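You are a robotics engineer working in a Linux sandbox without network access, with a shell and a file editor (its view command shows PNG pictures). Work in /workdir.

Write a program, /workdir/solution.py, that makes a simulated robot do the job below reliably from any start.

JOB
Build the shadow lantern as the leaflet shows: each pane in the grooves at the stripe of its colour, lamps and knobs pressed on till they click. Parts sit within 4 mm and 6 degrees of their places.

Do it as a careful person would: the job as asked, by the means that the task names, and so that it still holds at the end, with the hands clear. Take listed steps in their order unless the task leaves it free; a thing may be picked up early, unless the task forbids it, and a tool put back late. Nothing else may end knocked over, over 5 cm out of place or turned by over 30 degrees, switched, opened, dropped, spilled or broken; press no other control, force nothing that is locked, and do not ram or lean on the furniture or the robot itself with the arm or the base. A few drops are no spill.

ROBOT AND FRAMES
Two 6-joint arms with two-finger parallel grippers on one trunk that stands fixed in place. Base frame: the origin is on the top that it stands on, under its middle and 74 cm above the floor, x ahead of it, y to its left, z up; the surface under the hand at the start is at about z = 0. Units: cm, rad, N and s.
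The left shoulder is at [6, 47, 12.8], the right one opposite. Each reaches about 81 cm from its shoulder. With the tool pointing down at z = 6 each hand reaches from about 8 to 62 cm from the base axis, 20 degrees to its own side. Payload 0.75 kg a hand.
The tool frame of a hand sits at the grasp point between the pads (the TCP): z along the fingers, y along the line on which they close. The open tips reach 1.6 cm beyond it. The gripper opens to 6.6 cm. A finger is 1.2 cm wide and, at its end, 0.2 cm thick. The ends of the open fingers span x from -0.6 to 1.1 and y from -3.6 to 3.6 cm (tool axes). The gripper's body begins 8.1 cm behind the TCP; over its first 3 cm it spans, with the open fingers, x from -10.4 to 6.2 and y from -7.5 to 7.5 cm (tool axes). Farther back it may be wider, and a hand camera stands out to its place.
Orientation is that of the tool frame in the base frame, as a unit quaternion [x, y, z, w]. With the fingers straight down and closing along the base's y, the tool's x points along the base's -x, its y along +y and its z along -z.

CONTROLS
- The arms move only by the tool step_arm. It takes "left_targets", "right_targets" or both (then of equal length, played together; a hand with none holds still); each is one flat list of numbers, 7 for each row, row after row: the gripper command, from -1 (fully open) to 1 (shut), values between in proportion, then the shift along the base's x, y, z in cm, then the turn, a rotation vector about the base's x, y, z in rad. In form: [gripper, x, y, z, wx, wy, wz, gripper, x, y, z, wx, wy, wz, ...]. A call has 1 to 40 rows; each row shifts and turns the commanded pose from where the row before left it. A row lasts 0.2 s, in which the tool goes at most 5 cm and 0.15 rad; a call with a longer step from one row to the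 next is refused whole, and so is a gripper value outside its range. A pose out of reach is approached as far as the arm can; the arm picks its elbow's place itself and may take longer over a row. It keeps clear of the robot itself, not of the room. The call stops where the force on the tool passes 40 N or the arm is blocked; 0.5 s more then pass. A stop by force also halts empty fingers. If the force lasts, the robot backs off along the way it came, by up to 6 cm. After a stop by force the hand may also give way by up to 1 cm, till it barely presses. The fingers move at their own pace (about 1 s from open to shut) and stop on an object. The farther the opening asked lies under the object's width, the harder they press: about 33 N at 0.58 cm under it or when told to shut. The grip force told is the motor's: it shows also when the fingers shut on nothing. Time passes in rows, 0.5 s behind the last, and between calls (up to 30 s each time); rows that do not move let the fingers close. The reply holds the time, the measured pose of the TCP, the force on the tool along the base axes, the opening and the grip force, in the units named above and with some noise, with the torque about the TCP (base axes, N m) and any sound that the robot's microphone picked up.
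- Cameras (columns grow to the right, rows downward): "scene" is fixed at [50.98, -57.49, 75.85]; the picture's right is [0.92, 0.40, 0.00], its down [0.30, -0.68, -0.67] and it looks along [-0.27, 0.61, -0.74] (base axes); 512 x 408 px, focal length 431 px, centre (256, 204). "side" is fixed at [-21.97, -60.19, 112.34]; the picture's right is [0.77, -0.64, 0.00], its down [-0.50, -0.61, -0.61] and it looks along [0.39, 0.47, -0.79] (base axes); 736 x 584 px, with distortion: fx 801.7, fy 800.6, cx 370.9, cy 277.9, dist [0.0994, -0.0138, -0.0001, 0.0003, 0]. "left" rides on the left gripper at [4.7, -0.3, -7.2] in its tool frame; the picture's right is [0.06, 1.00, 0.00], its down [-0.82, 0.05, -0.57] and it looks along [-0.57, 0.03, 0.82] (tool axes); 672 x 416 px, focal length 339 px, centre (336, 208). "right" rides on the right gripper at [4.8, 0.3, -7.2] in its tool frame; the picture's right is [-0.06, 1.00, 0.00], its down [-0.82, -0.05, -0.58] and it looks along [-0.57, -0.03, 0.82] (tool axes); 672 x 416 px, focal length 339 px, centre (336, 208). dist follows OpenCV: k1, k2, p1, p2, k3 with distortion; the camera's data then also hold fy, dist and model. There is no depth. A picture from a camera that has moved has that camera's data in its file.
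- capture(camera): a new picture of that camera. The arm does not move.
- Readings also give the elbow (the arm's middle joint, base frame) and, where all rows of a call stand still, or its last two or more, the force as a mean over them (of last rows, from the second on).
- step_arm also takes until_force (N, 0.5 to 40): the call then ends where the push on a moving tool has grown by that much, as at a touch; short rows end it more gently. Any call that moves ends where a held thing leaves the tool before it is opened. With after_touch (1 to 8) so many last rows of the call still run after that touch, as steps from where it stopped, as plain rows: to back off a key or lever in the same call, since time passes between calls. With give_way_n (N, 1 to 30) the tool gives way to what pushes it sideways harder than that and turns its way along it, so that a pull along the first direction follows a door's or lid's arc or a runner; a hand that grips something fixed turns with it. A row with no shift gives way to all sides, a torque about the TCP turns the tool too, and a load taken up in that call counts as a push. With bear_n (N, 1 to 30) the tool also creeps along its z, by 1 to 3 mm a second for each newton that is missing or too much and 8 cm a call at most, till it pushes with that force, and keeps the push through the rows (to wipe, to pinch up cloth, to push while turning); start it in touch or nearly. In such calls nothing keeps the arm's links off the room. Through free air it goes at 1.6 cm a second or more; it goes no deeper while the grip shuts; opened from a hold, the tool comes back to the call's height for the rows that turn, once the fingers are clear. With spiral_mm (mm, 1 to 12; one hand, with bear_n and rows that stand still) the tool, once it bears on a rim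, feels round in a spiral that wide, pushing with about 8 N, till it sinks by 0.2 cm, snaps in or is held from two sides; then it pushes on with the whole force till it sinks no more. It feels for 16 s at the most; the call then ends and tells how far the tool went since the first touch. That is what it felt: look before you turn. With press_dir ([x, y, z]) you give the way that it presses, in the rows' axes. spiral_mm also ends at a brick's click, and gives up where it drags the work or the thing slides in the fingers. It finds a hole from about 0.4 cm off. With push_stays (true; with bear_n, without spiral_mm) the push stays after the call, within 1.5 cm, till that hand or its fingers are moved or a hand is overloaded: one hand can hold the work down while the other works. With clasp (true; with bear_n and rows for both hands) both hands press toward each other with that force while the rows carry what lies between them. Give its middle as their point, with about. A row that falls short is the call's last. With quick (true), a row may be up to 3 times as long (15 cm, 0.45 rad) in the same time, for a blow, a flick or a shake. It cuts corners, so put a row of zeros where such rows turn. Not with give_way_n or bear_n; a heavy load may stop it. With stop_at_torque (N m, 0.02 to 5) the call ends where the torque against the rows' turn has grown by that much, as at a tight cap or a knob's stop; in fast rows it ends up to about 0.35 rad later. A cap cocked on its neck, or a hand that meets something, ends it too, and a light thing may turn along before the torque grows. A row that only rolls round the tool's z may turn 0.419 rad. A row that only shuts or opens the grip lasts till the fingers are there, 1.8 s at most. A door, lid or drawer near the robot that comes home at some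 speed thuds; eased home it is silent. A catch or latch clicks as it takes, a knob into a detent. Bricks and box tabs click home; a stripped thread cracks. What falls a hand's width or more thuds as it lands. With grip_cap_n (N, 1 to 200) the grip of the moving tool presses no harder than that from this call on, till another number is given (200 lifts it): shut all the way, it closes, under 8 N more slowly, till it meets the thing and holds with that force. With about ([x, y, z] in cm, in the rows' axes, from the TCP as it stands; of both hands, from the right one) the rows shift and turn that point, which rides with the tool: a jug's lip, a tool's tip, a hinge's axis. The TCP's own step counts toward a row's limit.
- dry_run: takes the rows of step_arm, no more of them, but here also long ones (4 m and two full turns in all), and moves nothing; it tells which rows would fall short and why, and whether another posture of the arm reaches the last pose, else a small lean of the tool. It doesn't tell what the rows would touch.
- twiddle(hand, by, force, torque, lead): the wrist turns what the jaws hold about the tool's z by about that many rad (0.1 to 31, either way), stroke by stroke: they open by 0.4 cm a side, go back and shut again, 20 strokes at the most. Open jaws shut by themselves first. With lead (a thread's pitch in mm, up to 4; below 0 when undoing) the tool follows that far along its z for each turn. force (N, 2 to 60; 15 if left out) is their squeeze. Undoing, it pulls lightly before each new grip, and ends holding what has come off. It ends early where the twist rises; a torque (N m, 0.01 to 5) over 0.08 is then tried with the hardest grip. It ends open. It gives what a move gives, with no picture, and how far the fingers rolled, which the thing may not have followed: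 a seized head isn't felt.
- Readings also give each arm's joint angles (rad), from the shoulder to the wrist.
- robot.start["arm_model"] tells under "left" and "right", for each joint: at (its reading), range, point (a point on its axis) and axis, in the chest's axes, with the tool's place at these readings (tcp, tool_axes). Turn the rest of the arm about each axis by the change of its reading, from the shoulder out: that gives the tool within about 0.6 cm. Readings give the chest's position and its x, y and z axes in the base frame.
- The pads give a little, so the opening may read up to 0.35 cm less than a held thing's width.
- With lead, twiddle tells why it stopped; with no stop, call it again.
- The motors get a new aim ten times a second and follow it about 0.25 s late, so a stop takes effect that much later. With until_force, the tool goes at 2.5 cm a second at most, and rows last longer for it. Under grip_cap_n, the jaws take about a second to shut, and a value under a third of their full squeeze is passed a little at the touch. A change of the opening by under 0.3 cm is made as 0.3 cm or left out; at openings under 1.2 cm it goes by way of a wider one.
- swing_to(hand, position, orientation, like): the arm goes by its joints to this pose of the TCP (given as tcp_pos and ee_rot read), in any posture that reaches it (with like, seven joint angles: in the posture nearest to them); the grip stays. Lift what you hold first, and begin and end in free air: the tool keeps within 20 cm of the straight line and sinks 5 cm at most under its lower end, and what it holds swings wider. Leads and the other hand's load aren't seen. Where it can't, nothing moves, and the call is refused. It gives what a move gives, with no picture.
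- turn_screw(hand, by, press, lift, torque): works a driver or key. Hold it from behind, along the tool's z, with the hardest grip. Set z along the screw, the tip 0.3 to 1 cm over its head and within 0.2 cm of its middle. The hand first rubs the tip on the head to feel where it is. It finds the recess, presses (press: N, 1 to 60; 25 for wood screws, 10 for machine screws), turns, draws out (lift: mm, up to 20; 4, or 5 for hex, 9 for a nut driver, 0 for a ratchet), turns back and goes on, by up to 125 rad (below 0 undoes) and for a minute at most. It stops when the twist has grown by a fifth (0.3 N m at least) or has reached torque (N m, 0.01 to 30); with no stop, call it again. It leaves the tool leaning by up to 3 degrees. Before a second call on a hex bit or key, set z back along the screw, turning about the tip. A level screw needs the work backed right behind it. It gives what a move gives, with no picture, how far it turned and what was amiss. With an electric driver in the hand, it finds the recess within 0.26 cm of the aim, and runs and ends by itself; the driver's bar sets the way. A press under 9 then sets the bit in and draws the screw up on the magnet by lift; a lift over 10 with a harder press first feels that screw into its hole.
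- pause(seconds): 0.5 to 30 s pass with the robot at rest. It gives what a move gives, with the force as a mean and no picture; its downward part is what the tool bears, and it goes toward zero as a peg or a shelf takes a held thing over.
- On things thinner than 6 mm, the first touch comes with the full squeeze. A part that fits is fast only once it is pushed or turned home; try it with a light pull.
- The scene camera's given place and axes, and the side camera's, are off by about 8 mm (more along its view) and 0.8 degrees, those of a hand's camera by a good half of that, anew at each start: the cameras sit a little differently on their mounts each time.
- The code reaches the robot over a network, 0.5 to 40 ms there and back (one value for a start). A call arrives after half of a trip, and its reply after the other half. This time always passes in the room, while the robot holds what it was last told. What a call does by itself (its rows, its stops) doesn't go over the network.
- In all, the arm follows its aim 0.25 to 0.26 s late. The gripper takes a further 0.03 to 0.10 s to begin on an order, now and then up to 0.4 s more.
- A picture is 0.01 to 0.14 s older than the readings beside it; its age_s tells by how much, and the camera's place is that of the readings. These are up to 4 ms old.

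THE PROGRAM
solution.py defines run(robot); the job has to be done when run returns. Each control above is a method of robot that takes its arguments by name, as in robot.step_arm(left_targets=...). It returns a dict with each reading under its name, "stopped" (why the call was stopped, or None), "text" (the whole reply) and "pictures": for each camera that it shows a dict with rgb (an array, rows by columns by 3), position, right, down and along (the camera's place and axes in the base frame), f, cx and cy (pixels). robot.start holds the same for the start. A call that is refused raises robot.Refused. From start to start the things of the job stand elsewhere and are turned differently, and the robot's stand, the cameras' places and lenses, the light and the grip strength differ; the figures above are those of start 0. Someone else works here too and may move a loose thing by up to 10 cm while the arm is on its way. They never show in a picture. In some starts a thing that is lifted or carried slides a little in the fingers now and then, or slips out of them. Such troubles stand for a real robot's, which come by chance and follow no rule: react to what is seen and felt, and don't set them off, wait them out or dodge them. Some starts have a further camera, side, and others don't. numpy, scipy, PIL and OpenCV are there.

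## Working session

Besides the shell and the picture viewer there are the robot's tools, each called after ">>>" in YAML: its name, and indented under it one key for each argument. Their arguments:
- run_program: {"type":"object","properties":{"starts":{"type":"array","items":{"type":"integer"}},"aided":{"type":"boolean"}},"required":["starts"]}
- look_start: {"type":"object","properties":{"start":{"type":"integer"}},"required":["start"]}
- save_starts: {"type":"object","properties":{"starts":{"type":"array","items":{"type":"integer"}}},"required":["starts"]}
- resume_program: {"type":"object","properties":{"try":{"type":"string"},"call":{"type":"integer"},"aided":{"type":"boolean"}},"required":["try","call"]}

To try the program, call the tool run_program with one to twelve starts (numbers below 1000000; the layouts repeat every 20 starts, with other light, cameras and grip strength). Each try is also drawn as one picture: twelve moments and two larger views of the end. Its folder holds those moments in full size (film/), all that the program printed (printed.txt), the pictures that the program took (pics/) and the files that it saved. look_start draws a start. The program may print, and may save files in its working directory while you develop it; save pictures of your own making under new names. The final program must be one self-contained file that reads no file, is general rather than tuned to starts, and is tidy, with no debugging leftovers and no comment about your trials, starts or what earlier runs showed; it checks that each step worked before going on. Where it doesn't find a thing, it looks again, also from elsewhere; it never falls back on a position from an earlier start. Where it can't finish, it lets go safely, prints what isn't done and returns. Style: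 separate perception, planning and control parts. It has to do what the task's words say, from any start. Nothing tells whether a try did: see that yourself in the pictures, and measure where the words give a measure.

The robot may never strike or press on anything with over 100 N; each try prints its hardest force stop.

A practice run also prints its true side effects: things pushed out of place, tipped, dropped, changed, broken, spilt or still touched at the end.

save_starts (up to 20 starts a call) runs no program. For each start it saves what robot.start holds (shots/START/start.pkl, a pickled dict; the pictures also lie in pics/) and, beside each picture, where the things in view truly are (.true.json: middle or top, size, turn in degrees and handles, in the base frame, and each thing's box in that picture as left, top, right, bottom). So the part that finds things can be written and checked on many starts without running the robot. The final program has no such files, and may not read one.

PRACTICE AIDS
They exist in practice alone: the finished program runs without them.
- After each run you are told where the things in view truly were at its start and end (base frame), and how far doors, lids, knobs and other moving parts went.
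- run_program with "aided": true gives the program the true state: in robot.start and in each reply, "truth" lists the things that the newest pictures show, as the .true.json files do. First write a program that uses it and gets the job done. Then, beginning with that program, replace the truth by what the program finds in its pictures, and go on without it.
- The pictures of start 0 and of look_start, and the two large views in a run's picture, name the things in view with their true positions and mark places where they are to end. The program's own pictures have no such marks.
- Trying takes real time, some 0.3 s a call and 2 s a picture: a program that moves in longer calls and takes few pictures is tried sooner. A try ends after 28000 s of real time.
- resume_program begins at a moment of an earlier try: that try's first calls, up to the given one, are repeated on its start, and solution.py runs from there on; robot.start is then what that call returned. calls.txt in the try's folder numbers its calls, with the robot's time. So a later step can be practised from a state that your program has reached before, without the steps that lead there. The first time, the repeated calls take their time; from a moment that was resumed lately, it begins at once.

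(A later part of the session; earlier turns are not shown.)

```bash
cd /workdir; ls; ls src dev old; wc -l src/*; cat dev/final.py; cat dev/build.py
```

```text
dev
mont.py
old
pics
runs
shots
solution.py
src
src_old1
src_old2
src_old3
src_old4
src_old5
src_old6
src_old7
src_old8
src_old9
start0
summ.py
v
zoom.py
dev:
E.pkl
a1.py
a2.py
a4.py
a5.py
a6.py
aim.py
around.py
brief.sh
build.py
c1.pkl
c1.py
c2.py
c3.py
c4.py
c5.py
c6.py
calls.py
cov.py
dr.py
e1.py
e2.py
e3.py
e4.py
ends.py
ent.py
ev.py
evd.py
evs.py
evv.sh
f1.py
final.py
hand.py
harness.py
j1.py
j2.py
jm.py
k1.py
k2.py
k3.py
k4.py
k5.py
k6.py
k7.py
kin.py
lastpics.py
m1.pkl
m1.py
m2.py
m3.py
m4.py
m_base.py
m_finger.py
meas.py
mid.py
p
p1.py
p2.py
p3.py
part.sh
peek.py
pv.py
q1.py
q10.py
q11.py
q12.py
q13.py
q14.py
q2.py
q3.py
q4.py
q5.py
q6.py
q7.py
q8.py
q9.py
r1.py
r2.py
rp.py
s2.py
sag.py
sh.py
shadow.py
st
sum.py
t1.py
t10.py
t11.py
t12.py
t13.py
t14.py
t15.py
t16.py
t17.py
t18.py
t19.py
t2.py
t20.py
t3.py
t4.py
t5.py
t6.py
t7.py
t8.py
t9.py
tailrun.sh
tt.py
util.py
v1.py
v2.py
v3.py
v4.py
v5.py
x_exp.py
x_fault.py
x_fault2.py
x_first.py
x_hand.py
x_id.py
x_id2.py
x_lie.py
x_show.py
x_slot.py
x_survey.py
x_sw.py
xlib.py

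old:
final_a.py
final_b.py
final_c.py
src1

src:
a_geometry.py
b_shapes.py
c_parts.py
d_fitting.py
e_kit.py
f_arm.py
g_scene.py
h_planning.py
i_drive.py
j_survey.py
k_builder.py
l_job.py
   158 src/a_geometry.py
   135 src/b_shapes.py
   140 src/c_parts.py
   395 src/d_fitting.py
   128 src/e_kit.py
   153 src/f_arm.py
   299 src/g_scene.py
   274 src/h_planning.py
   125 src/i_drive.py
   166 src/j_survey.py
   284 src/k_builder.py
   177 src/l_job.py
  2434 total
import glob,re,ast,builtins
out=[]
for l in ''.join(open(f).read() for f in sorted(glob.glob('/workdir/src/*.py'))).split('\n'):
    if l.endswith('# DBG'): continue
    m=re.match(r'(\s*).*  # ALT (.*)',l)
    out.append(m.group(1)+m.group(2) if m else l)
s=re.sub(r'\n{4,}','\n\n\n','\n'.join(out))
open('/workdir/solution.py','w').write(s); tree=ast.parse(s); print(len(s.splitlines()),'lines')
g={}; exec(compile(s,'solution.py','exec'),g)
import symtable
def walk(t):
    for y in t.get_symbols():
        if y.is_global() and y.is_referenced() and y.get_name() not in g and not hasattr(builtins,y.get_name()): print('undefined',y.get_name(),t.get_name())
        if t.get_type()=='function' and y.is_local() and not y.is_referenced() and not y.is_parameter() and y.get_name()!='_' and not any(y.get_name() in [z.get_name() for z in c.get_symbols()] for c in kids(t)): print('unused local',y.get_name(),t.get_name())
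    for c in t.get_children(): walk(c)
def kids(t): return [k for c in t.get_children() for k in [c]+kids(c)]
walk(symtable.symtable(s,'s','exec'))
words=re.findall(r'\w+',s)
for n in ast.walk(tree):
    names=[n.name] if isinstance(n,(ast.FunctionDef,ast.ClassDef)) else [x.id for t in n.targets for x in ast.walk(t) if isinstance(x,ast.Name) and x.id.isupper()] if isinstance(n,ast.Assign) else [a.asname or a.name for a in n.names] if isinstance(n,(ast.Import,ast.ImportFrom)) else []
    for x in names:
        if words.count(x)<2 and not x.startswith('__') and x!='run': print('never used',x)
print('long lines',sum(len(l)>120 for l in s.split('\n')))
import sys,glob
s=''.join(open(f).read() for f in sorted(glob.glob('/workdir/src/*.py')))
for x in sys.argv[1:]: s+='\n\n'+open(f'/workdir/dev/{x}.py').read()
open('/workdir/solution.py','w').write(s); compile(s,'solution.py','exec'); print(len(s.splitlines()),'lines')
```

```bash
cd /workdir; cat src/a_geometry.py src/b_shapes.py src/c_parts.py
```

```text
"""Builds the shadow lantern in the leaflet's order.

Perception fits the edges of the kit's parts to the hand cameras' pictures, together with the errors of both arms.
Planning chooses grasps, free routes and viewpoints. Control lowers each part into its seat after the other hand's
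camera has measured it there, presses lamps and knobs till they click, and checks each step before the next.
"""

import copy
import heapq
import itertools
from contextlib import contextmanager
from dataclasses import dataclass, field, replace
from functools import lru_cache, partial

import cv2
import numpy as np
from scipy.spatial import ConvexHull
from scipy.spatial.transform import Rotation

# ======================================================================================
# Geometry: rigid transforms are 4 x 4 matrices; lengths are in cm, angles in rad
# ======================================================================================

DEG = np.pi / 180
UP = np.array([0.0, 0.0, 1.0])


def rot(vector):
    return cv2.Rodrigues(np.asarray(vector, float))[0]


def rot_z(angle):
    c, s = np.cos(angle), np.sin(angle)
    return np.array([[c, -s, 0], [s, c, 0], [0, 0, 1]])


def rot_y(angle):
    c, s = np.cos(angle), np.sin(angle)
    return np.array([[c, 0, s], [0, 1, 0], [-s, 0, c]])


def rotvec(R):
    return Rotation.from_matrix(R).as_rotvec()


def rigid(R=None, p=(0, 0, 0)):
    T = np.eye(4)
    T[:3, :3] = np.eye(3) if R is None else R
    T[:3, 3] = p
    return T


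def upright(x=0.0, y=0.0, z=0.0, yaw=0.0):
    return rigid(rot_z(yaw), (x, y, z))


def inverse(T):
    return rigid(T[:3, :3].T, -T[:3, :3].T @ T[:3, 3])


def apply(T, points):
    return np.asarray(points, float) @ T[:3, :3].T + T[:3, 3]


def nudged(T, twist):
    """T shifted and turned in its own axes."""
    return T @ rigid(rot(twist[3:]), twist[:3])


def twist_between(A, B):
    """The twist that takes A to B, in A's axes."""
    D = inverse(A) @ B
    return np.r_[D[:3, 3], rotvec(D[:3, :3])]


def shifted(T, shift):
    """T shifted in its parent's axes."""
    return rigid(None, shift) @ T


def yaw_of(T):
    return np.arctan2(T[1, 0] - T[0, 1], T[0, 0] + T[1, 1])


def lean_of(T):
    return np.arccos(np.clip(T[2, 2], -1, 1))


def wrapped(angle, period=2 * np.pi):
    return (angle + period / 2) % period - period / 2


def unit(v):
    v = np.asarray(v, float)
    return v / (np.linalg.norm(v, axis=-1, keepdims=True) + 1e-12)


def heading(azimuth):
    return np.array([np.cos(azimuth), np.sin(azimuth), 0.0])


def adjoint(T):
    """Turns a twist in T's own axes into the same motion in its parent's."""
    R, (x, y, z) = T[:3, :3], T[:3, 3]
    return np.block([[R, np.array([[0, -z, y], [z, 0, -x], [-y, x, 0]]) @ R], [np.zeros((3, 3)), R]])


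class Solid:
    """The convex hull of up to 24 points."""

    def __init__(self, points):
        hull = ConvexHull(np.array(points, float))
        self.corners = hull.points[hull.vertices]
        self.planes = hull.equations[np.unique(hull.equations.round(5), axis=0, return_index=True)[1]]
        on = np.abs(self.corners @ self.planes[:, :3].T + self.planes[:, 3]) < 1e-4
        ends = np.argwhere(np.triu(on.astype(int) @ on.T >= 2, 1))
        edges = self.corners[ends[:, 0]] - self.corners[ends[:, 1]]
        self.edges = self._distinct(edges[np.argsort(-np.linalg.norm(edges, axis=1))], 5)
        self.normals = self._distinct(self.planes[:, :3], 9)

    @staticmethod
    def _distinct(ways, count):
        ways = unit(ways)
        return np.resize(ways[~np.triu(np.abs(ways @ ways.T) > 0.999, 1).any(0)], (count, 3))


class Hull:
    """Several solids, stacked for distance queries."""

    def __init__(self, corners, normals, edges):
        self.corners, self.normals, self.edges = corners, normals, edges
        self.low, self.high = corners.min(1), corners.max(1)

    @classmethod
    def of(cls, solids):
        return cls(np.array([np.resize(s.corners, (24, 3)) for s in solids]),
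                   np.array([s.normals for s in solids]), np.array([s.edges for s in solids]))

    @classmethod
    def joined(cls, hulls):
        return cls(*(np.concatenate([getattr(h, name) for h in hulls]) for name in ("corners", "normals", "edges")))

    def at(self, T):
        return Hull(apply(T, self.corners), self.normals @ T[:3, :3].T, self.edges @ T[:3, :3].T)

    def distance(self, other, limit):
        """The gap to another hull by separating axes; gaps over the limit read as the limit."""
        apart = np.maximum(self.low[:, None] - other.high, other.low - self.high[:, None])
        i, j = np.nonzero(apart.max(2) < limit)
        if not len(i):
            return limit
        skew = np.cross(self.edges[i][:, :, None], other.edges[j][:, None]).reshape(len(i), -1, 3)
        axes = np.concatenate([self.normals[i], other.normals[j], unit(skew + 1e-9)], 1).transpose(0, 2, 1)
        a, b = self.corners[i] @ axes, other.corners[j] @ axes
        gaps = np.maximum(a.min(1) - b.max(1), b.min(1) - a.max(1)).max(1)
        return min(limit, np.maximum(gaps, np.linalg.norm(apart[i, j].clip(0), axis=1) - 9 * (gaps < 0)).min())




# ======================================================================================
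# Perception 1: shapes, as sampled edges and convex solids
# ======================================================================================

# How the inner side of an edge differs from the outer one: weights on log R, G, B, and on any change at all.
ANY, BRIGHT, DARK, RED, YELLOW, WARM, GOLD = range(7)
CONTRASTS = np.array([[0, 0, 0, 2], [1.4, 0.9, 0, 0], [-1.4, -0.9, 0, 0], [3, -3, 0, 0], [1, 2, -3, 0],
                      [3, 0, -3, 0], [1, 2, -3, 0.7]], np.float32)
EDGE_STEP = 0.2


class Shape:
    """Edges that show in pictures, and convex solids that hide what lies behind them."""

    def __init__(self, glossy=False):
        self.glossy, self.scale = glossy, np.ones(3)
        self.rows, self.cones, self.solids = [], [], []

    def _edge(self, at, along, inward, face_a, face_b, kind, length):
        columns = [np.broadcast_to(np.asarray(c, float), np.shape(at)) for c in (at, along, inward, face_a, face_b)]
        self.rows.append(np.c_[np.hstack(columns), np.full(len(at), kind), np.full(len(at), length / len(at))])

    def line(self, a, b, face_a, face_b, kind, inward=None, step=EDGE_STEP):
        """An edge between two faces, seen where it is an outline; with one face, a marking."""
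        a, b = np.array(a, float), np.array(b, float)
        length = np.linalg.norm(b - a)
        count = max(2, round(length / step))
        trim = min(0.1 / length, 0.2)
        at = a + np.linspace(trim, 1 - trim, count)[:, None] * (b - a)
        inward = -np.add(face_a, face_b) if inward is None else inward
        self._edge(at, unit(b - a), inward, face_a, face_b, kind, length)

    def patch(self, corners, face, kind, step=EDGE_STEP):
        corners = np.array(corners, float)
        for a, b in zip(corners, np.roll(corners, -1, 0)):
            self.line(a, b, face, face, kind, corners.mean(0) - (a + b) / 2, step)

    def flat_patch(self, x, y, z, half_x, half_y, kind):
        self.patch([(x + i * half_x, y + j * half_y, z) for i, j in ((1, 1), (-1, 1), (-1, -1), (1, -1))], UP, kind)

    def ring(self, x, y, z, radius, face_a, face_b, kind, inward=None):
        """A level circle; its faces are given as (outward, upward) normals."""
        count = int(np.clip(round(radius * 6) * 6, 18, 90))
        angle = np.arange(count) * 2 * np.pi / count
        out = np.c_[np.cos(angle), np.sin(angle), 0 * angle]
        a, b = (face[0] * out + face[1] * UP for face in (face_a, face_b))
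        if inward is None:
            inward = -out if np.allclose(face_a, face_b) else -(a + b)
        self._edge((x, y, z) + radius * out, np.cross(UP, out), inward, a, b, kind, 2 * np.pi * radius)

    def spot(self, x, y, z, radius, kind):
        self.ring(x, y, z, radius, (0, 1), (0, 1), kind)

    def band(self, low, high, radius, kind):
        for z, inward in ((low, UP), (high, -UP)):
            self.ring(0, 0, z, radius, (1, 0), (1, 0), kind, inward)

    def solid(self, points):
        self.solids.append(Solid(points))

    def box(self, low, high, kind=None, opaque=True, step=EDGE_STEP):
        ends = np.array([low, high], float)
        if opaque:
            self.solid(list(itertools.product(*ends.T)))
        if kind is None:
            return
        for axis, i, j in itertools.product(range(3), (0, 1), (0, 1)):
            u, v = (axis + 1) % 3, (axis + 2) % 3
            a = ends[0].copy()
            a[u], a[v] = ends[i, u], ends[j, v]
            b = a.copy()
            b[axis] = ends[1, axis]
            self.line(a, b, np.eye(3)[u] * (2 * i - 1), np.eye(3)[v] * (2 * j - 1), kind, step=step)

    def turned(self, profile, kind, x=0.0, y=0.0, opaque=True):
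        """A convex body of revolution with flat ends; the profile lists (radius, z) upward."""
        profile = np.array(profile, float)
        slopes = np.diff(profile, axis=0)
        faces = [(0, -1), *unit(np.c_[slopes[:, 1], -slopes[:, 0]]), (0, 1)]
        if kind is not None:
            for (radius, z), below, above in zip(profile, faces, faces[1:]):
                self.ring(x, y, z, radius, below, above, kind)
            self.cones += [(x, y, a, b, face, kind) for a, b, face in zip(profile, profile[1:], faces[1:])]
        if opaque:
            around = [1.04 * heading(k * np.pi / 4) for k in range(8)]
            self.solid([(x, y, z) + radius * way for radius, z in profile for way in around])

    def done(self):
        self.rows = np.vstack(self.rows) if self.rows else np.zeros((0, 17))
        self.corners = np.vstack([solid.corners for solid in self.solids])
        self.hull = Hull.of(self.solids)
        return self

    @classmethod
    def joined(cls, placed):
        """One shape made of others, each upright in its place."""
        whole = cls()
        for shape, T in placed:
            ways = shape.rows[:, 3:15].reshape(-1, 3) @ T[:3, :3].T
            whole.rows.append(np.c_[apply(T, shape.rows[:, :3]), ways.reshape(-1, 12), shape.rows[:, 15:]])
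            whole.cones += [(*apply(T, (x, y, 0))[:2], a + (0, T[2, 3]), b + (0, T[2, 3]), *rest)
                            for x, y, a, b, *rest in shape.cones]
            whole.solids += [Solid(apply(T, solid.corners)) for solid in shape.solids]
        return whole.done()

    def outline(self, eye):
        """Rows of (point, tangent, inward, kind, length) and whether each faces the eye."""
        rows, eye = self.rows, eye / self.scale
        sight = unit(eye - rows[:, :3])
        a, b = (rows[:, 9:12] * sight).sum(1), (rows[:, 12:15] * sight).sum(1)
        marking = (rows[:, 9:12] == rows[:, 12:15]).all(1)
        grazing = 0.2 if self.glossy else 0.03
        parts = [rows[:, [0, 1, 2, 3, 4, 5, 6, 7, 8, 15, 16]]]
        shown = [np.where(marking, a > 0.12, (np.minimum(a, b) < 0) & (np.maximum(a, b) > grazing))]
        for x, y, low, high, face, kind in self.cones:
            to_eye = eye - (x, y, low[1])
            cosine = (face[0] * low[0] - face[1] * to_eye[2]) / (face[0] * np.hypot(*to_eye[:2]) + 1e-9)
            length = np.linalg.norm(high - low)
            count = max(2, round(length / EDGE_STEP))
            radius, z = (low + ((np.arange(count) + 0.5) / count)[:, None] * (high - low)).T
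            for side in (1, -1):
                out = heading(np.arctan2(to_eye[1], to_eye[0]) + side * np.arccos(np.clip(cosine, -1, 1)))
                at = (x, y, 0) + np.outer(radius, out) + np.outer(z, UP)
                rest = np.r_[unit(at[-1] - at[0]), -out, kind, length / count]
                parts.append(np.c_[at, np.tile(rest, (count, 1))])
                shown.append(np.full(count, abs(cosine) < 0.95))
        return np.vstack(parts) * np.r_[self.scale, np.ones(8)], np.concatenate(shown)

    def squashed(self, share):
        """The shape pressed along its y to that share of its width."""
        shape = copy.copy(self)
        shape.scale = np.array([1 + 0.2 * (1 - share), share, 1])
        return shape


# ======================================================================================
# Perception 2: the kit and the gripper
# ======================================================================================

DECK = 2.4     # the height of the base's top
CORNER = 4.91  # from the base's middle to a post's axis, along x and along y
CORNERS = [(x * CORNER, y * CORNER) for x, y in itertools.product((1, -1), repeat=2)]


def base_shape():
    """The plinth with its stripes, its sockets for the posts and the spindle, and its lamp holders."""
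    shape = Shape(glossy=True)
    shape.box((-7, -7, 0.18), (7, 7, DECK), DARK, step=0.3)
    for side in (1, -1):
        shape.flat_patch(side * 6.18, 0, DECK, 0.58, 3.65, YELLOW)
        shape.flat_patch(0, side * 6.18, DECK, 3.65, 0.58, RED)
        shape.turned([(0.73, DECK), (0.73, 2.78)], BRIGHT, side * 1.76)
        shape.turned([(0.29, 2.78), (0.29, 3.8)], None, side * 1.76)
    for x, y in CORNERS:
        shape.flat_patch(x, y, DECK, 0.92, 0.92, DARK)
    shape.spot(0, 0, DECK, 0.6, DARK)
    return shape.done()


def lamp_shape():
    shape = Shape()
    shape.turned([(0.725, 0), (0.69, 2.55), (0.57, 2.76)], BRIGHT)
    shape.ring(0, 0, 1.34, 0.725, (1, 0), (1, 0), YELLOW, UP)
    return shape.done()


def wheel_shape():
    """An open ring, and the hub with its bore."""
    shape = Shape()
    shape.turned([(2.81, 0), (2.81, 1.01)], YELLOW, opaque=False)
    shape.turned([(2.81, 0), (2.81, 0.85)], None)
    shape.ring(0, 0, 1.01, 2.81, (1, 0), (0, -1), ANY, -UP)
    for radius in (0.7, 0.31):
        shape.spot(0, 0, 1.13, radius, ANY)
    return shape.done()


def drum_shape():
    shape = Shape()
    shape.turned([(2.92, 0), (2.92, 6.4)], ANY)
    for low in (0.42, 5.61):
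        shape.band(low, low + 0.38, 2.92, RED)
    shape.turned([(0.8, 6.4), (0.8, 7.0)], ANY)
    shape.spot(0, 0, 7.0, 0.3, DARK)
    return shape.done()


def spindle_shape():
    shape = Shape()
    shape.turned([(0.48, 0), (0.6, 0.12), (0.6, 10.56)], ANY)
    shape.turned([(0.25, 10.56), (0.25, 12.68), (0.15, 12.85)], ANY)
    return shape.done()


def post_shape():
    """A square bar with a groove in each face and a pin on top."""
    shape, half, top = Shape(glossy=True), 0.877, 12.68
    shape.box((-half, -half, 0), (half, half, top), RED)
    for k, side in itertools.product(range(4), (1, -1)):
        out, across = heading(k * np.pi / 2), side * heading((k + 1) * np.pi / 2)
        foot = half * out + 0.225 * across
        shape.line(foot + 1.9 * UP, foot + top * UP, out, out, BRIGHT, across, 0.4)
    shape.turned([(0.3, top), (0.3, 14.52), (0.1, 14.85)], ANY)
    return shape.done()


def pane_shape(kind, print_kind):
    """A plate with five-petalled blossoms printed on both faces."""
    shape, skin, height = Shape(), 0.145, 10.72
    shape.box((-skin, -4.35, 0), (skin, 4.35, height), kind)
    blossoms = [(0, 0, 1, 30)] + [(2.43 * y, 3.755 * z, 0.3, 15) for y, z in itertools.product((1, -1), repeat=2)]
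    for (y, z, scale, count), side in itertools.product(blossoms, (1, -1)):
        angle = np.arange(count) * 2 * np.pi / count
        off = wrapped(angle, 2 * np.pi / 5)
        radius = scale * (1.08 * np.cos(off) + np.sqrt(0.81 ** 2 - (1.08 * np.sin(off)) ** 2))
        outline = np.c_[0 * angle, radius * np.sin(angle), radius * np.cos(angle)]
        shape.patch(outline + (side * skin, y, z + height / 2), (side, 0, 0), print_kind)
    return shape.done()


def frame_shape():
    shape, outer, inner, top = Shape(glossy=True), 6.06, 3.9, 0.78
    shape.box((-outer, -outer, 0), (outer, outer, top), RED, opaque=False)
    for k in range(4):
        R = rot_z(k * np.pi / 2)
        shape.solid([R @ p for p in itertools.product((inner, outer), (-outer, outer), (0, top))])
        for z, face in ((top, UP), (0, -UP)):
            shape.line(R @ (inner, -inner, z), R @ (inner, inner, z), face, -R[:, 0], RED)
        shape.spot(*R @ (4.9, 4.9, top), 0.355, DARK)
    return shape.done()


def knob_shape():
    shape = Shape()
    shape.turned([(0.74, 0), (0.74, 0.41)], GOLD)
    shape.turned([(0.66, 0.58), (0.85, 1.02), (0.85, 1.7), (0.58, 2.08), (0.1, 2.42)], GOLD, opaque=False)
    shape.turned([(0.78, 0.7), (0.78, 1.8), (0.2, 2.45)], None)
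    return shape.done()


def block_shape(x, y, z):
    shape = Shape()
    shape.box((-x, -y, 0), (x, y, z), ANY, step=0.4)
    return shape.done()


def finger_shape(side):
    """A finger in the tool's frame, with its tip's inner face at y = 0."""
    shape = Shape()
    flip = np.array([1, side, 1])
    near, far = np.array([0.92, 0, 1.7]) * flip, np.array([-0.06, 0, 1.7]) * flip
    facing = unit((1, 0, -1.5))
    shape.line(near, far, facing, facing, DARK, -UP + side * np.array([0, 1, 0]), 0.1)
    shape.line(far, (-1.79, 0.476, -2.9) * flip, facing, facing, DARK, (0, side, 0))
    shape.line((0.92, 0.181, 1.7) * flip, (1.444, 1.31, -0.9) * flip, facing, facing, DARK, (0, -side, -1))
    shape.solid(np.array([(0.92, 0, 1.7), (-0.06, 0, 1.7), (0.92, 0.18, 1.7), (-0.06, 0.18, 1.7),
                          (2.12, 0.6, -4.2), (2.12, 2.8, -4.2), (-2.28, 0.6, -4.2), (-2.28, 2.8, -4.2)]) * flip)
    shape.box(*np.sort(np.array([(-2.4, 0.2, -7.4), (2.4, 2.9, -3.9)]) * flip, 0))
    return shape.done()


def boxes_shape(*boxes):
    shape = Shape()
    for low, high in boxes:
        shape.box(low, high)
    return shape.done()


FINGERS = {side: finger_shape(side) for side in (1, -1)}
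PALM = boxes_shape(((-2.2, -7.6, -10), (2.2, 7.6, -7.0)), ((-2.8, -2.9, -22.5), (3.2, 2.9, -10)),
                   ((2, -1.7, -9.8), (6.3, 1.7, -6.6)), ((-10.6, -2.6, -14.5), (-2.8, 2.6, -9.3)))
FOREARM = boxes_shape(((-2.8, -3.2, -33), (2.8, 3.2, 2)))
ELBOW = boxes_shape(((-8, -5.2, -8), (2.5, 5.2, 2.5)))
```

```bash
cd /workdir; cat src/d_fitting.py
```

```text
# ======================================================================================
# Perception 3: one joint belief about all poses, corrected by the edges in pictures
# ======================================================================================

JUMP_STRAIN = 15  # the chi-square beyond which a correction speaks for a jump


class Pose:
    """A link in a chain of rigid transforms."""

    def __init__(self, T):
        self.T = self.mean = T


def composed(chain):
    T = np.eye(4)
    for pose in chain:
        T = T @ pose.T
    return T


def spread(shift, rise, lean, turn):
    """Standard deviations for a pose whose z is upright: cm, cm, degrees, degrees."""
    return np.array([shift, shift, rise, lean * DEG, lean * DEG, turn * DEG])


class Belief:
    """The uncertain poses, with the joint covariance of their twists."""

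    def __init__(self):
        self.poses, self.cov = [], np.zeros((0, 0))

    def _span(self, pose):
        return 6 * self.poses.index(pose) + np.arange(6)

    def add(self, T, deviations):
        self.poses.append(Pose(T))
        self.cov = np.pad(self.cov, (0, 6))
        self.loosen(self.poses[-1], deviations)
        return self.poses[-1]

    def drop(self, pose):
        if pose in self.poses:
            span = self._span(pose)
            self.cov = np.delete(np.delete(self.cov, span, 0), span, 1)
            self.poses.remove(pose)

    def loosen(self, pose, deviations):
        span = self._span(pose)
        self.cov[span, span] += np.square(deviations)

    def sensitivity(self, viewer, chain):
        """How a chain's end moves against a viewer's, in its own axes, with all the twists."""
        result = np.zeros((6, len(self.cov)))
        from_world = inverse(composed(chain))
        for poses, sign in ((chain, 1), (viewer, -1)):
            T = from_world
            for pose in poses:
                T = T @ pose.T
                if pose in self.poses:
                    result[:, self._span(pose)] += sign * adjoint(T)
        return result

    def try_out(self, twists):
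        for pose, twist in zip(self.poses, np.reshape(twists, (-1, 6))):
            pose.T = nudged(pose.mean, twist)

    def revert(self):
        for pose in self.poses:
            pose.T = pose.mean

    def accept(self, fit):
        self.try_out(fit.twists)
        self.cov = self.informed(fit.information)
        for pose in self.poses:
            pose.mean = pose.T

    def informed(self, information):
        cov = np.linalg.solve(np.eye(len(self.cov)) + self.cov @ information, self.cov)
        return (cov + cov.T) / 2

    def remember(self):
        return {pose: pose.mean for pose in self.poses}, self.cov.copy()

    def recall(self, memory):
        """Forgets what has since been learnt about the poses in a memory; newer ones stay as they are."""
        means, cov = memory
        kept = [pose for pose in means if pose in self.poses]
        then = np.concatenate([6 * list(means).index(pose) + np.arange(6) for pose in kept])
        now = np.concatenate([self._span(pose) for pose in kept])
        self.cov[now] = self.cov[:, now] = 0
        self.cov[np.ix_(now, now)] = cov[np.ix_(then, then)]
        for pose in kept:
            pose.T = pose.mean = means[pose]


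class Item:
    """A shape at the end of a chain of poses. It is fitted, or it only hides others."""

    def __init__(self, shape, chain, fitted=True, margin=0.1, owner=None):
        self.shape, self.chain, self.fitted, self.margin, self.owner = shape, tuple(chain), fitted, margin, owner

    @property
    def T(self):
        return composed(self.chain)


class Shot:
    """A picture, the chain of poses that leads to its camera, and the items it may show."""

    def __init__(self, picture, chain, items=()):
        self.rgb = None
        if "rgb" in picture:
            self.rgb = np.asarray(picture["rgb"], np.float32)
            self.log = np.log(cv2.GaussianBlur(self.rgb, (0, 0), 1.3) + 14)
        self.focal, self.centre = picture["f"], np.array([picture["cx"], picture["cy"]]) - 0.5
        self.size = 2 * self.centre + 1
        self.chain, self.items = tuple(chain), list(items)
        self.freeze()

    def freeze(self):
        """Notes where the camera and the items are by the present poses."""
        self.T = composed(self.chain)
        self.placed = {item: inverse(self.T) @ item.T for item in self.items}

    def pixels(self, seen):
        return seen[..., :2] / np.maximum(seen[..., 2:], 1e-3) * self.focal + self.centre

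    def project(self, points):
        return self.pixels(apply(inverse(self.T), points))

    def inside(self, pixels, border=3):
        return ((pixels > border) & (pixels < self.size - 1 - border)).all(-1)

    def hidden(self, seen, owner=None):
        """Which of these points, in the camera's frame, lie behind some item."""
        result, ways = np.zeros(len(seen), bool), unit(seen)
        for item, T in self.placed.items():
            low, high = item.shape.hull.low.min(0), item.shape.hull.high.max(0)
            middle, bound = apply(T, (low + high) / 2), np.linalg.norm(high - low) / 2 + item.margin
            near = np.flatnonzero(~result & (middle @ middle - (ways @ middle) ** 2 < bound ** 2))
            rays, eye = seen[near] @ T[:3, :3], -T[:3, 3] @ T[:3, :3]
            for solid in item.shape.solids if len(near) else ():
                planes = solid.planes
                room = (-0.05 if item is owner else item.margin) - planes[:, 3] - planes[:, :3] @ eye
                speed = rays @ planes[:, :3].T + 1e-12
                when = room / speed
                enter = np.where(speed < 0, when, 0).max(1)
                result[near[enter < np.where(speed > 0, when, 1).min(1).clip(max=1)]] = True
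        return result


def sample(image, points):
    points = np.asarray(points, np.float32)
    return cv2.remap(image, points[..., 0], points[..., 1], cv2.INTER_LINEAR, borderMode=cv2.BORDER_REPLICATE)


class Contour:
    """The visible edge points of one item in one shot, and where the picture has them."""

    BIAS = np.array([0.35, 0.15, 0.15])  # px, common to all points: across the edges, rightward, downward

    def __init__(self, shot, item, gap=3.5, framed=True):
        self.shot, self.item = shot, item
        T = shot.placed[item]
        rows, shown = item.shape.outline(inverse(T)[:3, 3])
        seen = apply(T, rows[:, :3])
        pixel = shot.pixels(seen)
        along, inward = (shot.pixels(seen + 0.01 * rows[:, k:k + 3] @ T[:3, :3].T) - pixel for k in (3, 6))
        length = np.linalg.norm(along, axis=1) * 100 * rows[:, 10]
        index = np.flatnonzero(shown & (seen[:, 2] > 2) & (shot.inside(pixel) | (not framed)))
        index = index[np.diff(np.cumsum(np.minimum(length[index], gap)) // gap, prepend=0) > 0]
        self.index = index = index[~shot.hidden(seen[index], item)]
        self.points, self.kind = rows[index, :3], rows[index, 9].astype(int)
        self.pixel, self.along = pixel[index], unit(along[index])
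        normal = self.along[:, ::-1] * (1, -1)
        self.normal = normal * np.sign((normal * inward[index]).sum(1, keepdims=True) + 1e-12)
        self.target, self.quality = self.pixel, np.zeros(len(index))

    def __len__(self):
        return len(self.index)

    def contrast(self, inner, outer, gain=1.5):
        """How well the log colours on both sides suit each point's kind, from -1 to 1."""
        change, weights, gold = inner - outer, CONTRASTS[self.kind], self.kind == GOLD
        signed, loose = (change @ weights[:, :3, None])[..., 0], weights[:, 3] > 0
        signed[loose] = np.maximum(signed[loose], weights[loose, 3:] * np.linalg.norm(change[loose], axis=-1))
        signed[gold] *= np.clip((inner[gold] @ (1, 0, -1) - 0.35) / 0.3, 0, 1)
        return np.tanh(signed * gain)

    def support(self, at, span):
        """The contrast found with the points at these pixels, given as points x trials x 2."""
        normal = span * self.normal[:, None]
        return self.contrast(sample(self.shot.log, at + normal), sample(self.shot.log, at - normal))

    def match(self, reach):
        """Finds the best edge across each point, within about reach pixels."""
        steps = np.arange(-np.ceil(reach) - 4, np.ceil(reach) + 5)
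        across = self.pixel[:, None] + steps[:, None] * self.normal[:, None]
        colour = sum(sample(self.shot.rgb, across + k * self.along[:, None]) for k in (-1.5, -0.5, 0.5, 1.5)) / 4
        slope = np.linalg.norm(colour[:, 2:] - colour[:, :-2], axis=2) / 2
        before, peak, after = slope[:, :-2], slope[:, 1:-1], slope[:, 2:]
        log = np.log(colour + 14)
        quality = self.contrast((log[:, 3:-1] + log[:, 4:]) / 2, (log[:, 1:-3] + log[:, :-4]) / 2, 3).clip(0)
        quality *= (peak >= before) & (peak > after)
        quality *= np.clip((peak - 2) / 5, 0, 1)
        place = steps[2:-2] + 0.5 * (before - after) / np.minimum(before - 2 * peak + after, -1e-6)
        best = (quality * np.sqrt(peak) * np.exp(-np.minimum((place / reach) ** 2, 30))).argmax(1)
        rows = np.arange(len(best))
        self.quality = quality[rows, best]
        self.target = self.pixel + (place[rows, best] * (self.quality > 0))[:, None] * self.normal

    def flow(self):
        """The derivatives of the points' pixels by the item's twist."""
        T = self.shot.placed[self.item]
        seen = apply(T, self.points)
        lens = np.zeros((len(seen), 2, 3))
        lens[:, 0, 0] = lens[:, 1, 1] = 1
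        lens[:, :, 2] = -seen[:, :2] / seen[:, 2:]
        lens = lens @ T[:3, :3] * (self.shot.focal / seen[:, 2, None, None])
        return np.concatenate([lens, np.cross(self.points[:, None], lens)], 2)

    def misses(self):
        return ((self.target - self.shot.pixels(apply(self.shot.placed[self.item], self.points))) * self.normal).sum(1)

    def evidence(self, weight):
        """The information on the item's twist and the pull on it, less what a bias would explain."""
        slope = np.c_[np.einsum("nj,njk->nk", self.normal, self.flow()), np.ones(len(self)), self.normal]
        both = slope.T @ (weight[:, None] * np.c_[slope, self.misses()])
        both = both[:6] - both[:6, 6:9] @ np.linalg.solve(both[6:, 6:9] + np.diag(self.BIAS ** -2), both[6:])
        return both[:, :6], both[:, 9]

    def hits(self):
        """For each point, how surely the picture has its edge where the fit puts it."""
        return np.minimum(self.quality * 2, 1) * (np.abs(self.misses()) < 1.4)


def contours_of(shots, gap=3.5):
    for shot in shots:
        shot.freeze()
    found = [Contour(shot, item, gap) for shot in shots for item in shot.items if item.fitted]
    return [contour for contour in found if len(contour) > 3]


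class Fit:
    """Finds the twists that lay the items' edges on those in the shots; the belief stays as it is."""

    def __init__(self, belief, shots, reaches=(6, 3.5, 2, 1.5), twists=None):
        self.twists = np.zeros(len(belief.cov)) if twists is None else twists
        belief.try_out(self.twists)
        for reach in reaches:
            self.contours = contours_of(shots)
            links = [belief.sensitivity(c.shot.chain, c.item.chain) for c in self.contours]
            for contour in self.contours:
                contour.match(reach)
            for scale in (reach, reach / 2, max(reach / 3, 0.6)):
                self._step(belief, links, scale)
                for shot in shots:
                    shot.freeze()
        self.hits = [contour.hits() for contour in self.contours]
        self.score = sum(hits.sum() for hits in self.hits) - self.strain
        belief.revert()

    def _step(self, belief, links, scale):
        count = len(self.twists)
        self.information, pull = np.zeros((count, count)), np.zeros(count)
        for contour, link in zip(self.contours, links):
            weight = contour.quality / (1 + (contour.misses() / scale) ** 2) ** 1.5 / max(scale, 0.8) ** 2
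            information, push = contour.evidence(weight)
            self.information += link.T @ information @ link
            pull += link.T @ push
        force = np.linalg.solve(np.eye(count) + self.information @ belief.cov, pull + self.information @ self.twists)
        self.twists = belief.cov @ force
        self.strain = force @ self.twists
        belief.try_out(self.twists)

    def share(self, *owners):
        """The share of these owners' visible edge points that were found, and their count."""
        hits = np.concatenate([[]] + [h for c, h in zip(self.contours, self.hits) if c.item.owner in owners])
        return (hits.mean() if len(hits) else 0.0), len(hits)

    def share_beyond(self, poses):
        """The same for all that moves with these poses."""
        return self.share(*[contour.item.owner for contour in self.contours if set(poses) & set(contour.item.chain)])


def search(belief, shots):
    """Like Fit, but also begun from the best places in a sweep of the poses over all that the belief allows."""
    contours = contours_of(shots, gap=8)
    if not contours:
        return Fit(belief, shots, (1.5,))
    values, vectors = np.linalg.eigh(belief.cov)
    root = vectors * np.sqrt(values.clip(0))
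    flows = [c.flow() @ (belief.sensitivity(c.shot.chain, c.item.chain) @ root) for c in contours]
    across = np.concatenate([np.einsum("nj,njk->nk", c.normal, flow) for c, flow in zip(contours, flows)])
    _, sizes, ways = np.linalg.svd(across / np.sqrt(len(across)), full_matrices=False)
    sizes, ways = sizes[:4], ways[:4]
    pitch = 2.2
    while np.prod(2 * (3 * sizes // pitch) + 1) > 9000:
        pitch *= 1.1
    grid = [np.arange(-(3 * size // pitch), 3 * size // pitch + 1) * pitch / max(size, 1e-6) for size in sizes]
    trials = np.array(list(itertools.product(*grid)))
    trials = trials[np.linalg.norm(trials, axis=1) < 3.3]
    support = -0.5 * np.square(trials).sum(1)
    for contour, flow in zip(contours, flows):
        at = contour.pixel[:, None] + (flow @ ways.T @ trials.T).transpose(0, 2, 1)
        support += (contour.support(at, max(2, pitch * 0.7)) * contour.shot.inside(at, 0)).sum(0)
    fits = []
    while len(fits) < 3 and np.isfinite(support.max()):
        k = support.argmax()
        fits.append(Fit(belief, shots, (max(5, pitch * 1.5), 3), root @ (ways.T @ trials[k])))
        taken = np.linalg.norm((trials - trials[k]) * sizes, axis=1) < 2.2 * pitch
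        support[taken | (support < 0.7 * support[k])] = -np.inf
    starts = max(fits, key=lambda fit: fit.score).twists, None
    return max((Fit(belief, shots, (3, 2, 1.5), twists) for twists in starts), key=lambda fit: fit.score)


def search_from(pose, twists, belief, shots):
    """Like search, but begun anew with one pose moved by each of these twists; the best beginning stays."""
    results = []
    for T in [nudged(pose.mean, twist) for twist in twists]:
        pose.T = pose.mean = T
        results.append((search(belief, shots), T))
    fit, pose.mean = max(results, key=lambda result: result[0].score)
    belief.revert()
    return fit


def search_with_jumps(jumps, belief, shots):
    """Like search, but where the shots speak for it, there may have been jumps: each maps poses to their deviations.

    A jump earns nothing by merely bringing more edges into view.
    """
    best = search(belief, shots)
    for jump in jumps:
        share, points = best.share_beyond(jump)
        needed, cov = 7 + 0.06 * points, belief.cov.copy()
        if (1 - share) * points < needed and best.strain < JUMP_STRAIN:
            continue
        for pose, deviations in jump.items():
            belief.loosen(pose, deviations)
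        jumped = search(belief, shots)
        share, points_then = jumped.share_beyond(jump)
        gain = jumped.score - best.score - share * max(0, points_then - 1.15 * points)
        print("      jump%s %.0f/%.0f" % ("!" * int(gain > needed or min(gain, best.strain - jumped.strain) > JUMP_STRAIN), gain, needed), end="")  # DBG
        if gain > needed or min(gain, best.strain - jumped.strain) > JUMP_STRAIN:
            best = jumped
        else:
            belief.cov = cov
    return best


def sweep(shots, shape, rest, period, area, pitch):
    """Where in the area a shape may be in its resting pose, by the shots' edges: (x, y, yaw), the best first."""
    reach = np.linalg.norm(apply(rest, shape.corners)[:, :2], axis=1).max()
    yaws = np.linspace(0, period, int(period * reach / pitch / 1.3) + 1, endpoint=False)
    tile = int(8 / pitch)
    xs, ys = (low + pitch * np.arange(-((low - high) // (pitch * tile)) * tile) for low, high in area)
    votes, counts = np.zeros((2, len(xs), len(ys), len(yaws)))
    for shot in shots:
        shot.freeze()
        rows, columns = np.mgrid[0:shot.size[1]:4, 0:shot.size[0]:4]
        rays = np.dstack([(np.dstack([columns, rows]) - shot.centre) / shot.focal, np.ones(rows.shape)])
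        clear = ~shot.hidden(rays.reshape(-1, 3) * 14).reshape(rows.shape)
        clear = np.pad(clear[1:-1, 1:-1], 1).astype(np.float32)
        alone = copy.copy(shot)
        for i, j in itertools.product(range(0, len(xs), tile), range(0, len(ys), tile)):
            spots = np.array(list(itertools.product(xs[i:i + tile], ys[j:j + tile], [0])))
            middle = spots.mean(0)
            depth = apply(inverse(shot.T), middle)[2]
            if not 8 < depth < 60 or not shot.inside(shot.project(middle), -(4 + reach / 2) * shot.focal / depth):
                continue
            shifts = ((spots - middle) @ shot.T[:3, :3]).astype(np.float32)
            for k, yaw in enumerate(yaws):
                item = Item(shape, [Pose(upright(*middle, yaw) @ rest)])
                alone.items = [item]
                alone.freeze()
                contour = Contour(alone, item, max(0.25, reach / 6) * shot.focal / depth, framed=False)
                if len(contour) < 4:
                    continue
                at = shot.pixels(apply(alone.placed[item], contour.points).astype(np.float32)[:, None] + shifts)
                shown = sample(clear, at / 4)
                support = contour.support(at, max(2.0, 0.7 * pitch * shot.focal / depth))
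                votes[i:i + tile, j:j + tile, k] += (support * shown).mean(0).reshape(tile, tile)
                counts[i:i + tile, j:j + tile, k] += shown.mean(0).reshape(tile, tile)
    score = votes / (counts + 0.6) * np.outer(xs <= area[0][1], ys <= area[1][1])[..., None]
    for _ in range(12):
        i, j, k = np.unravel_index(score.argmax(), score.shape)
        if score[i, j, k] < 0.15:
            return
        yield xs[i], ys[j], yaws[k]
        near = np.hypot(*np.meshgrid(xs - xs[i], ys - ys[j], indexing="ij")) < max(1.0, reach / 4)
        score[near[:, :, None] & (np.abs(wrapped(yaws - yaws[k], period or 1)) < 15 * DEG)] = 0
```

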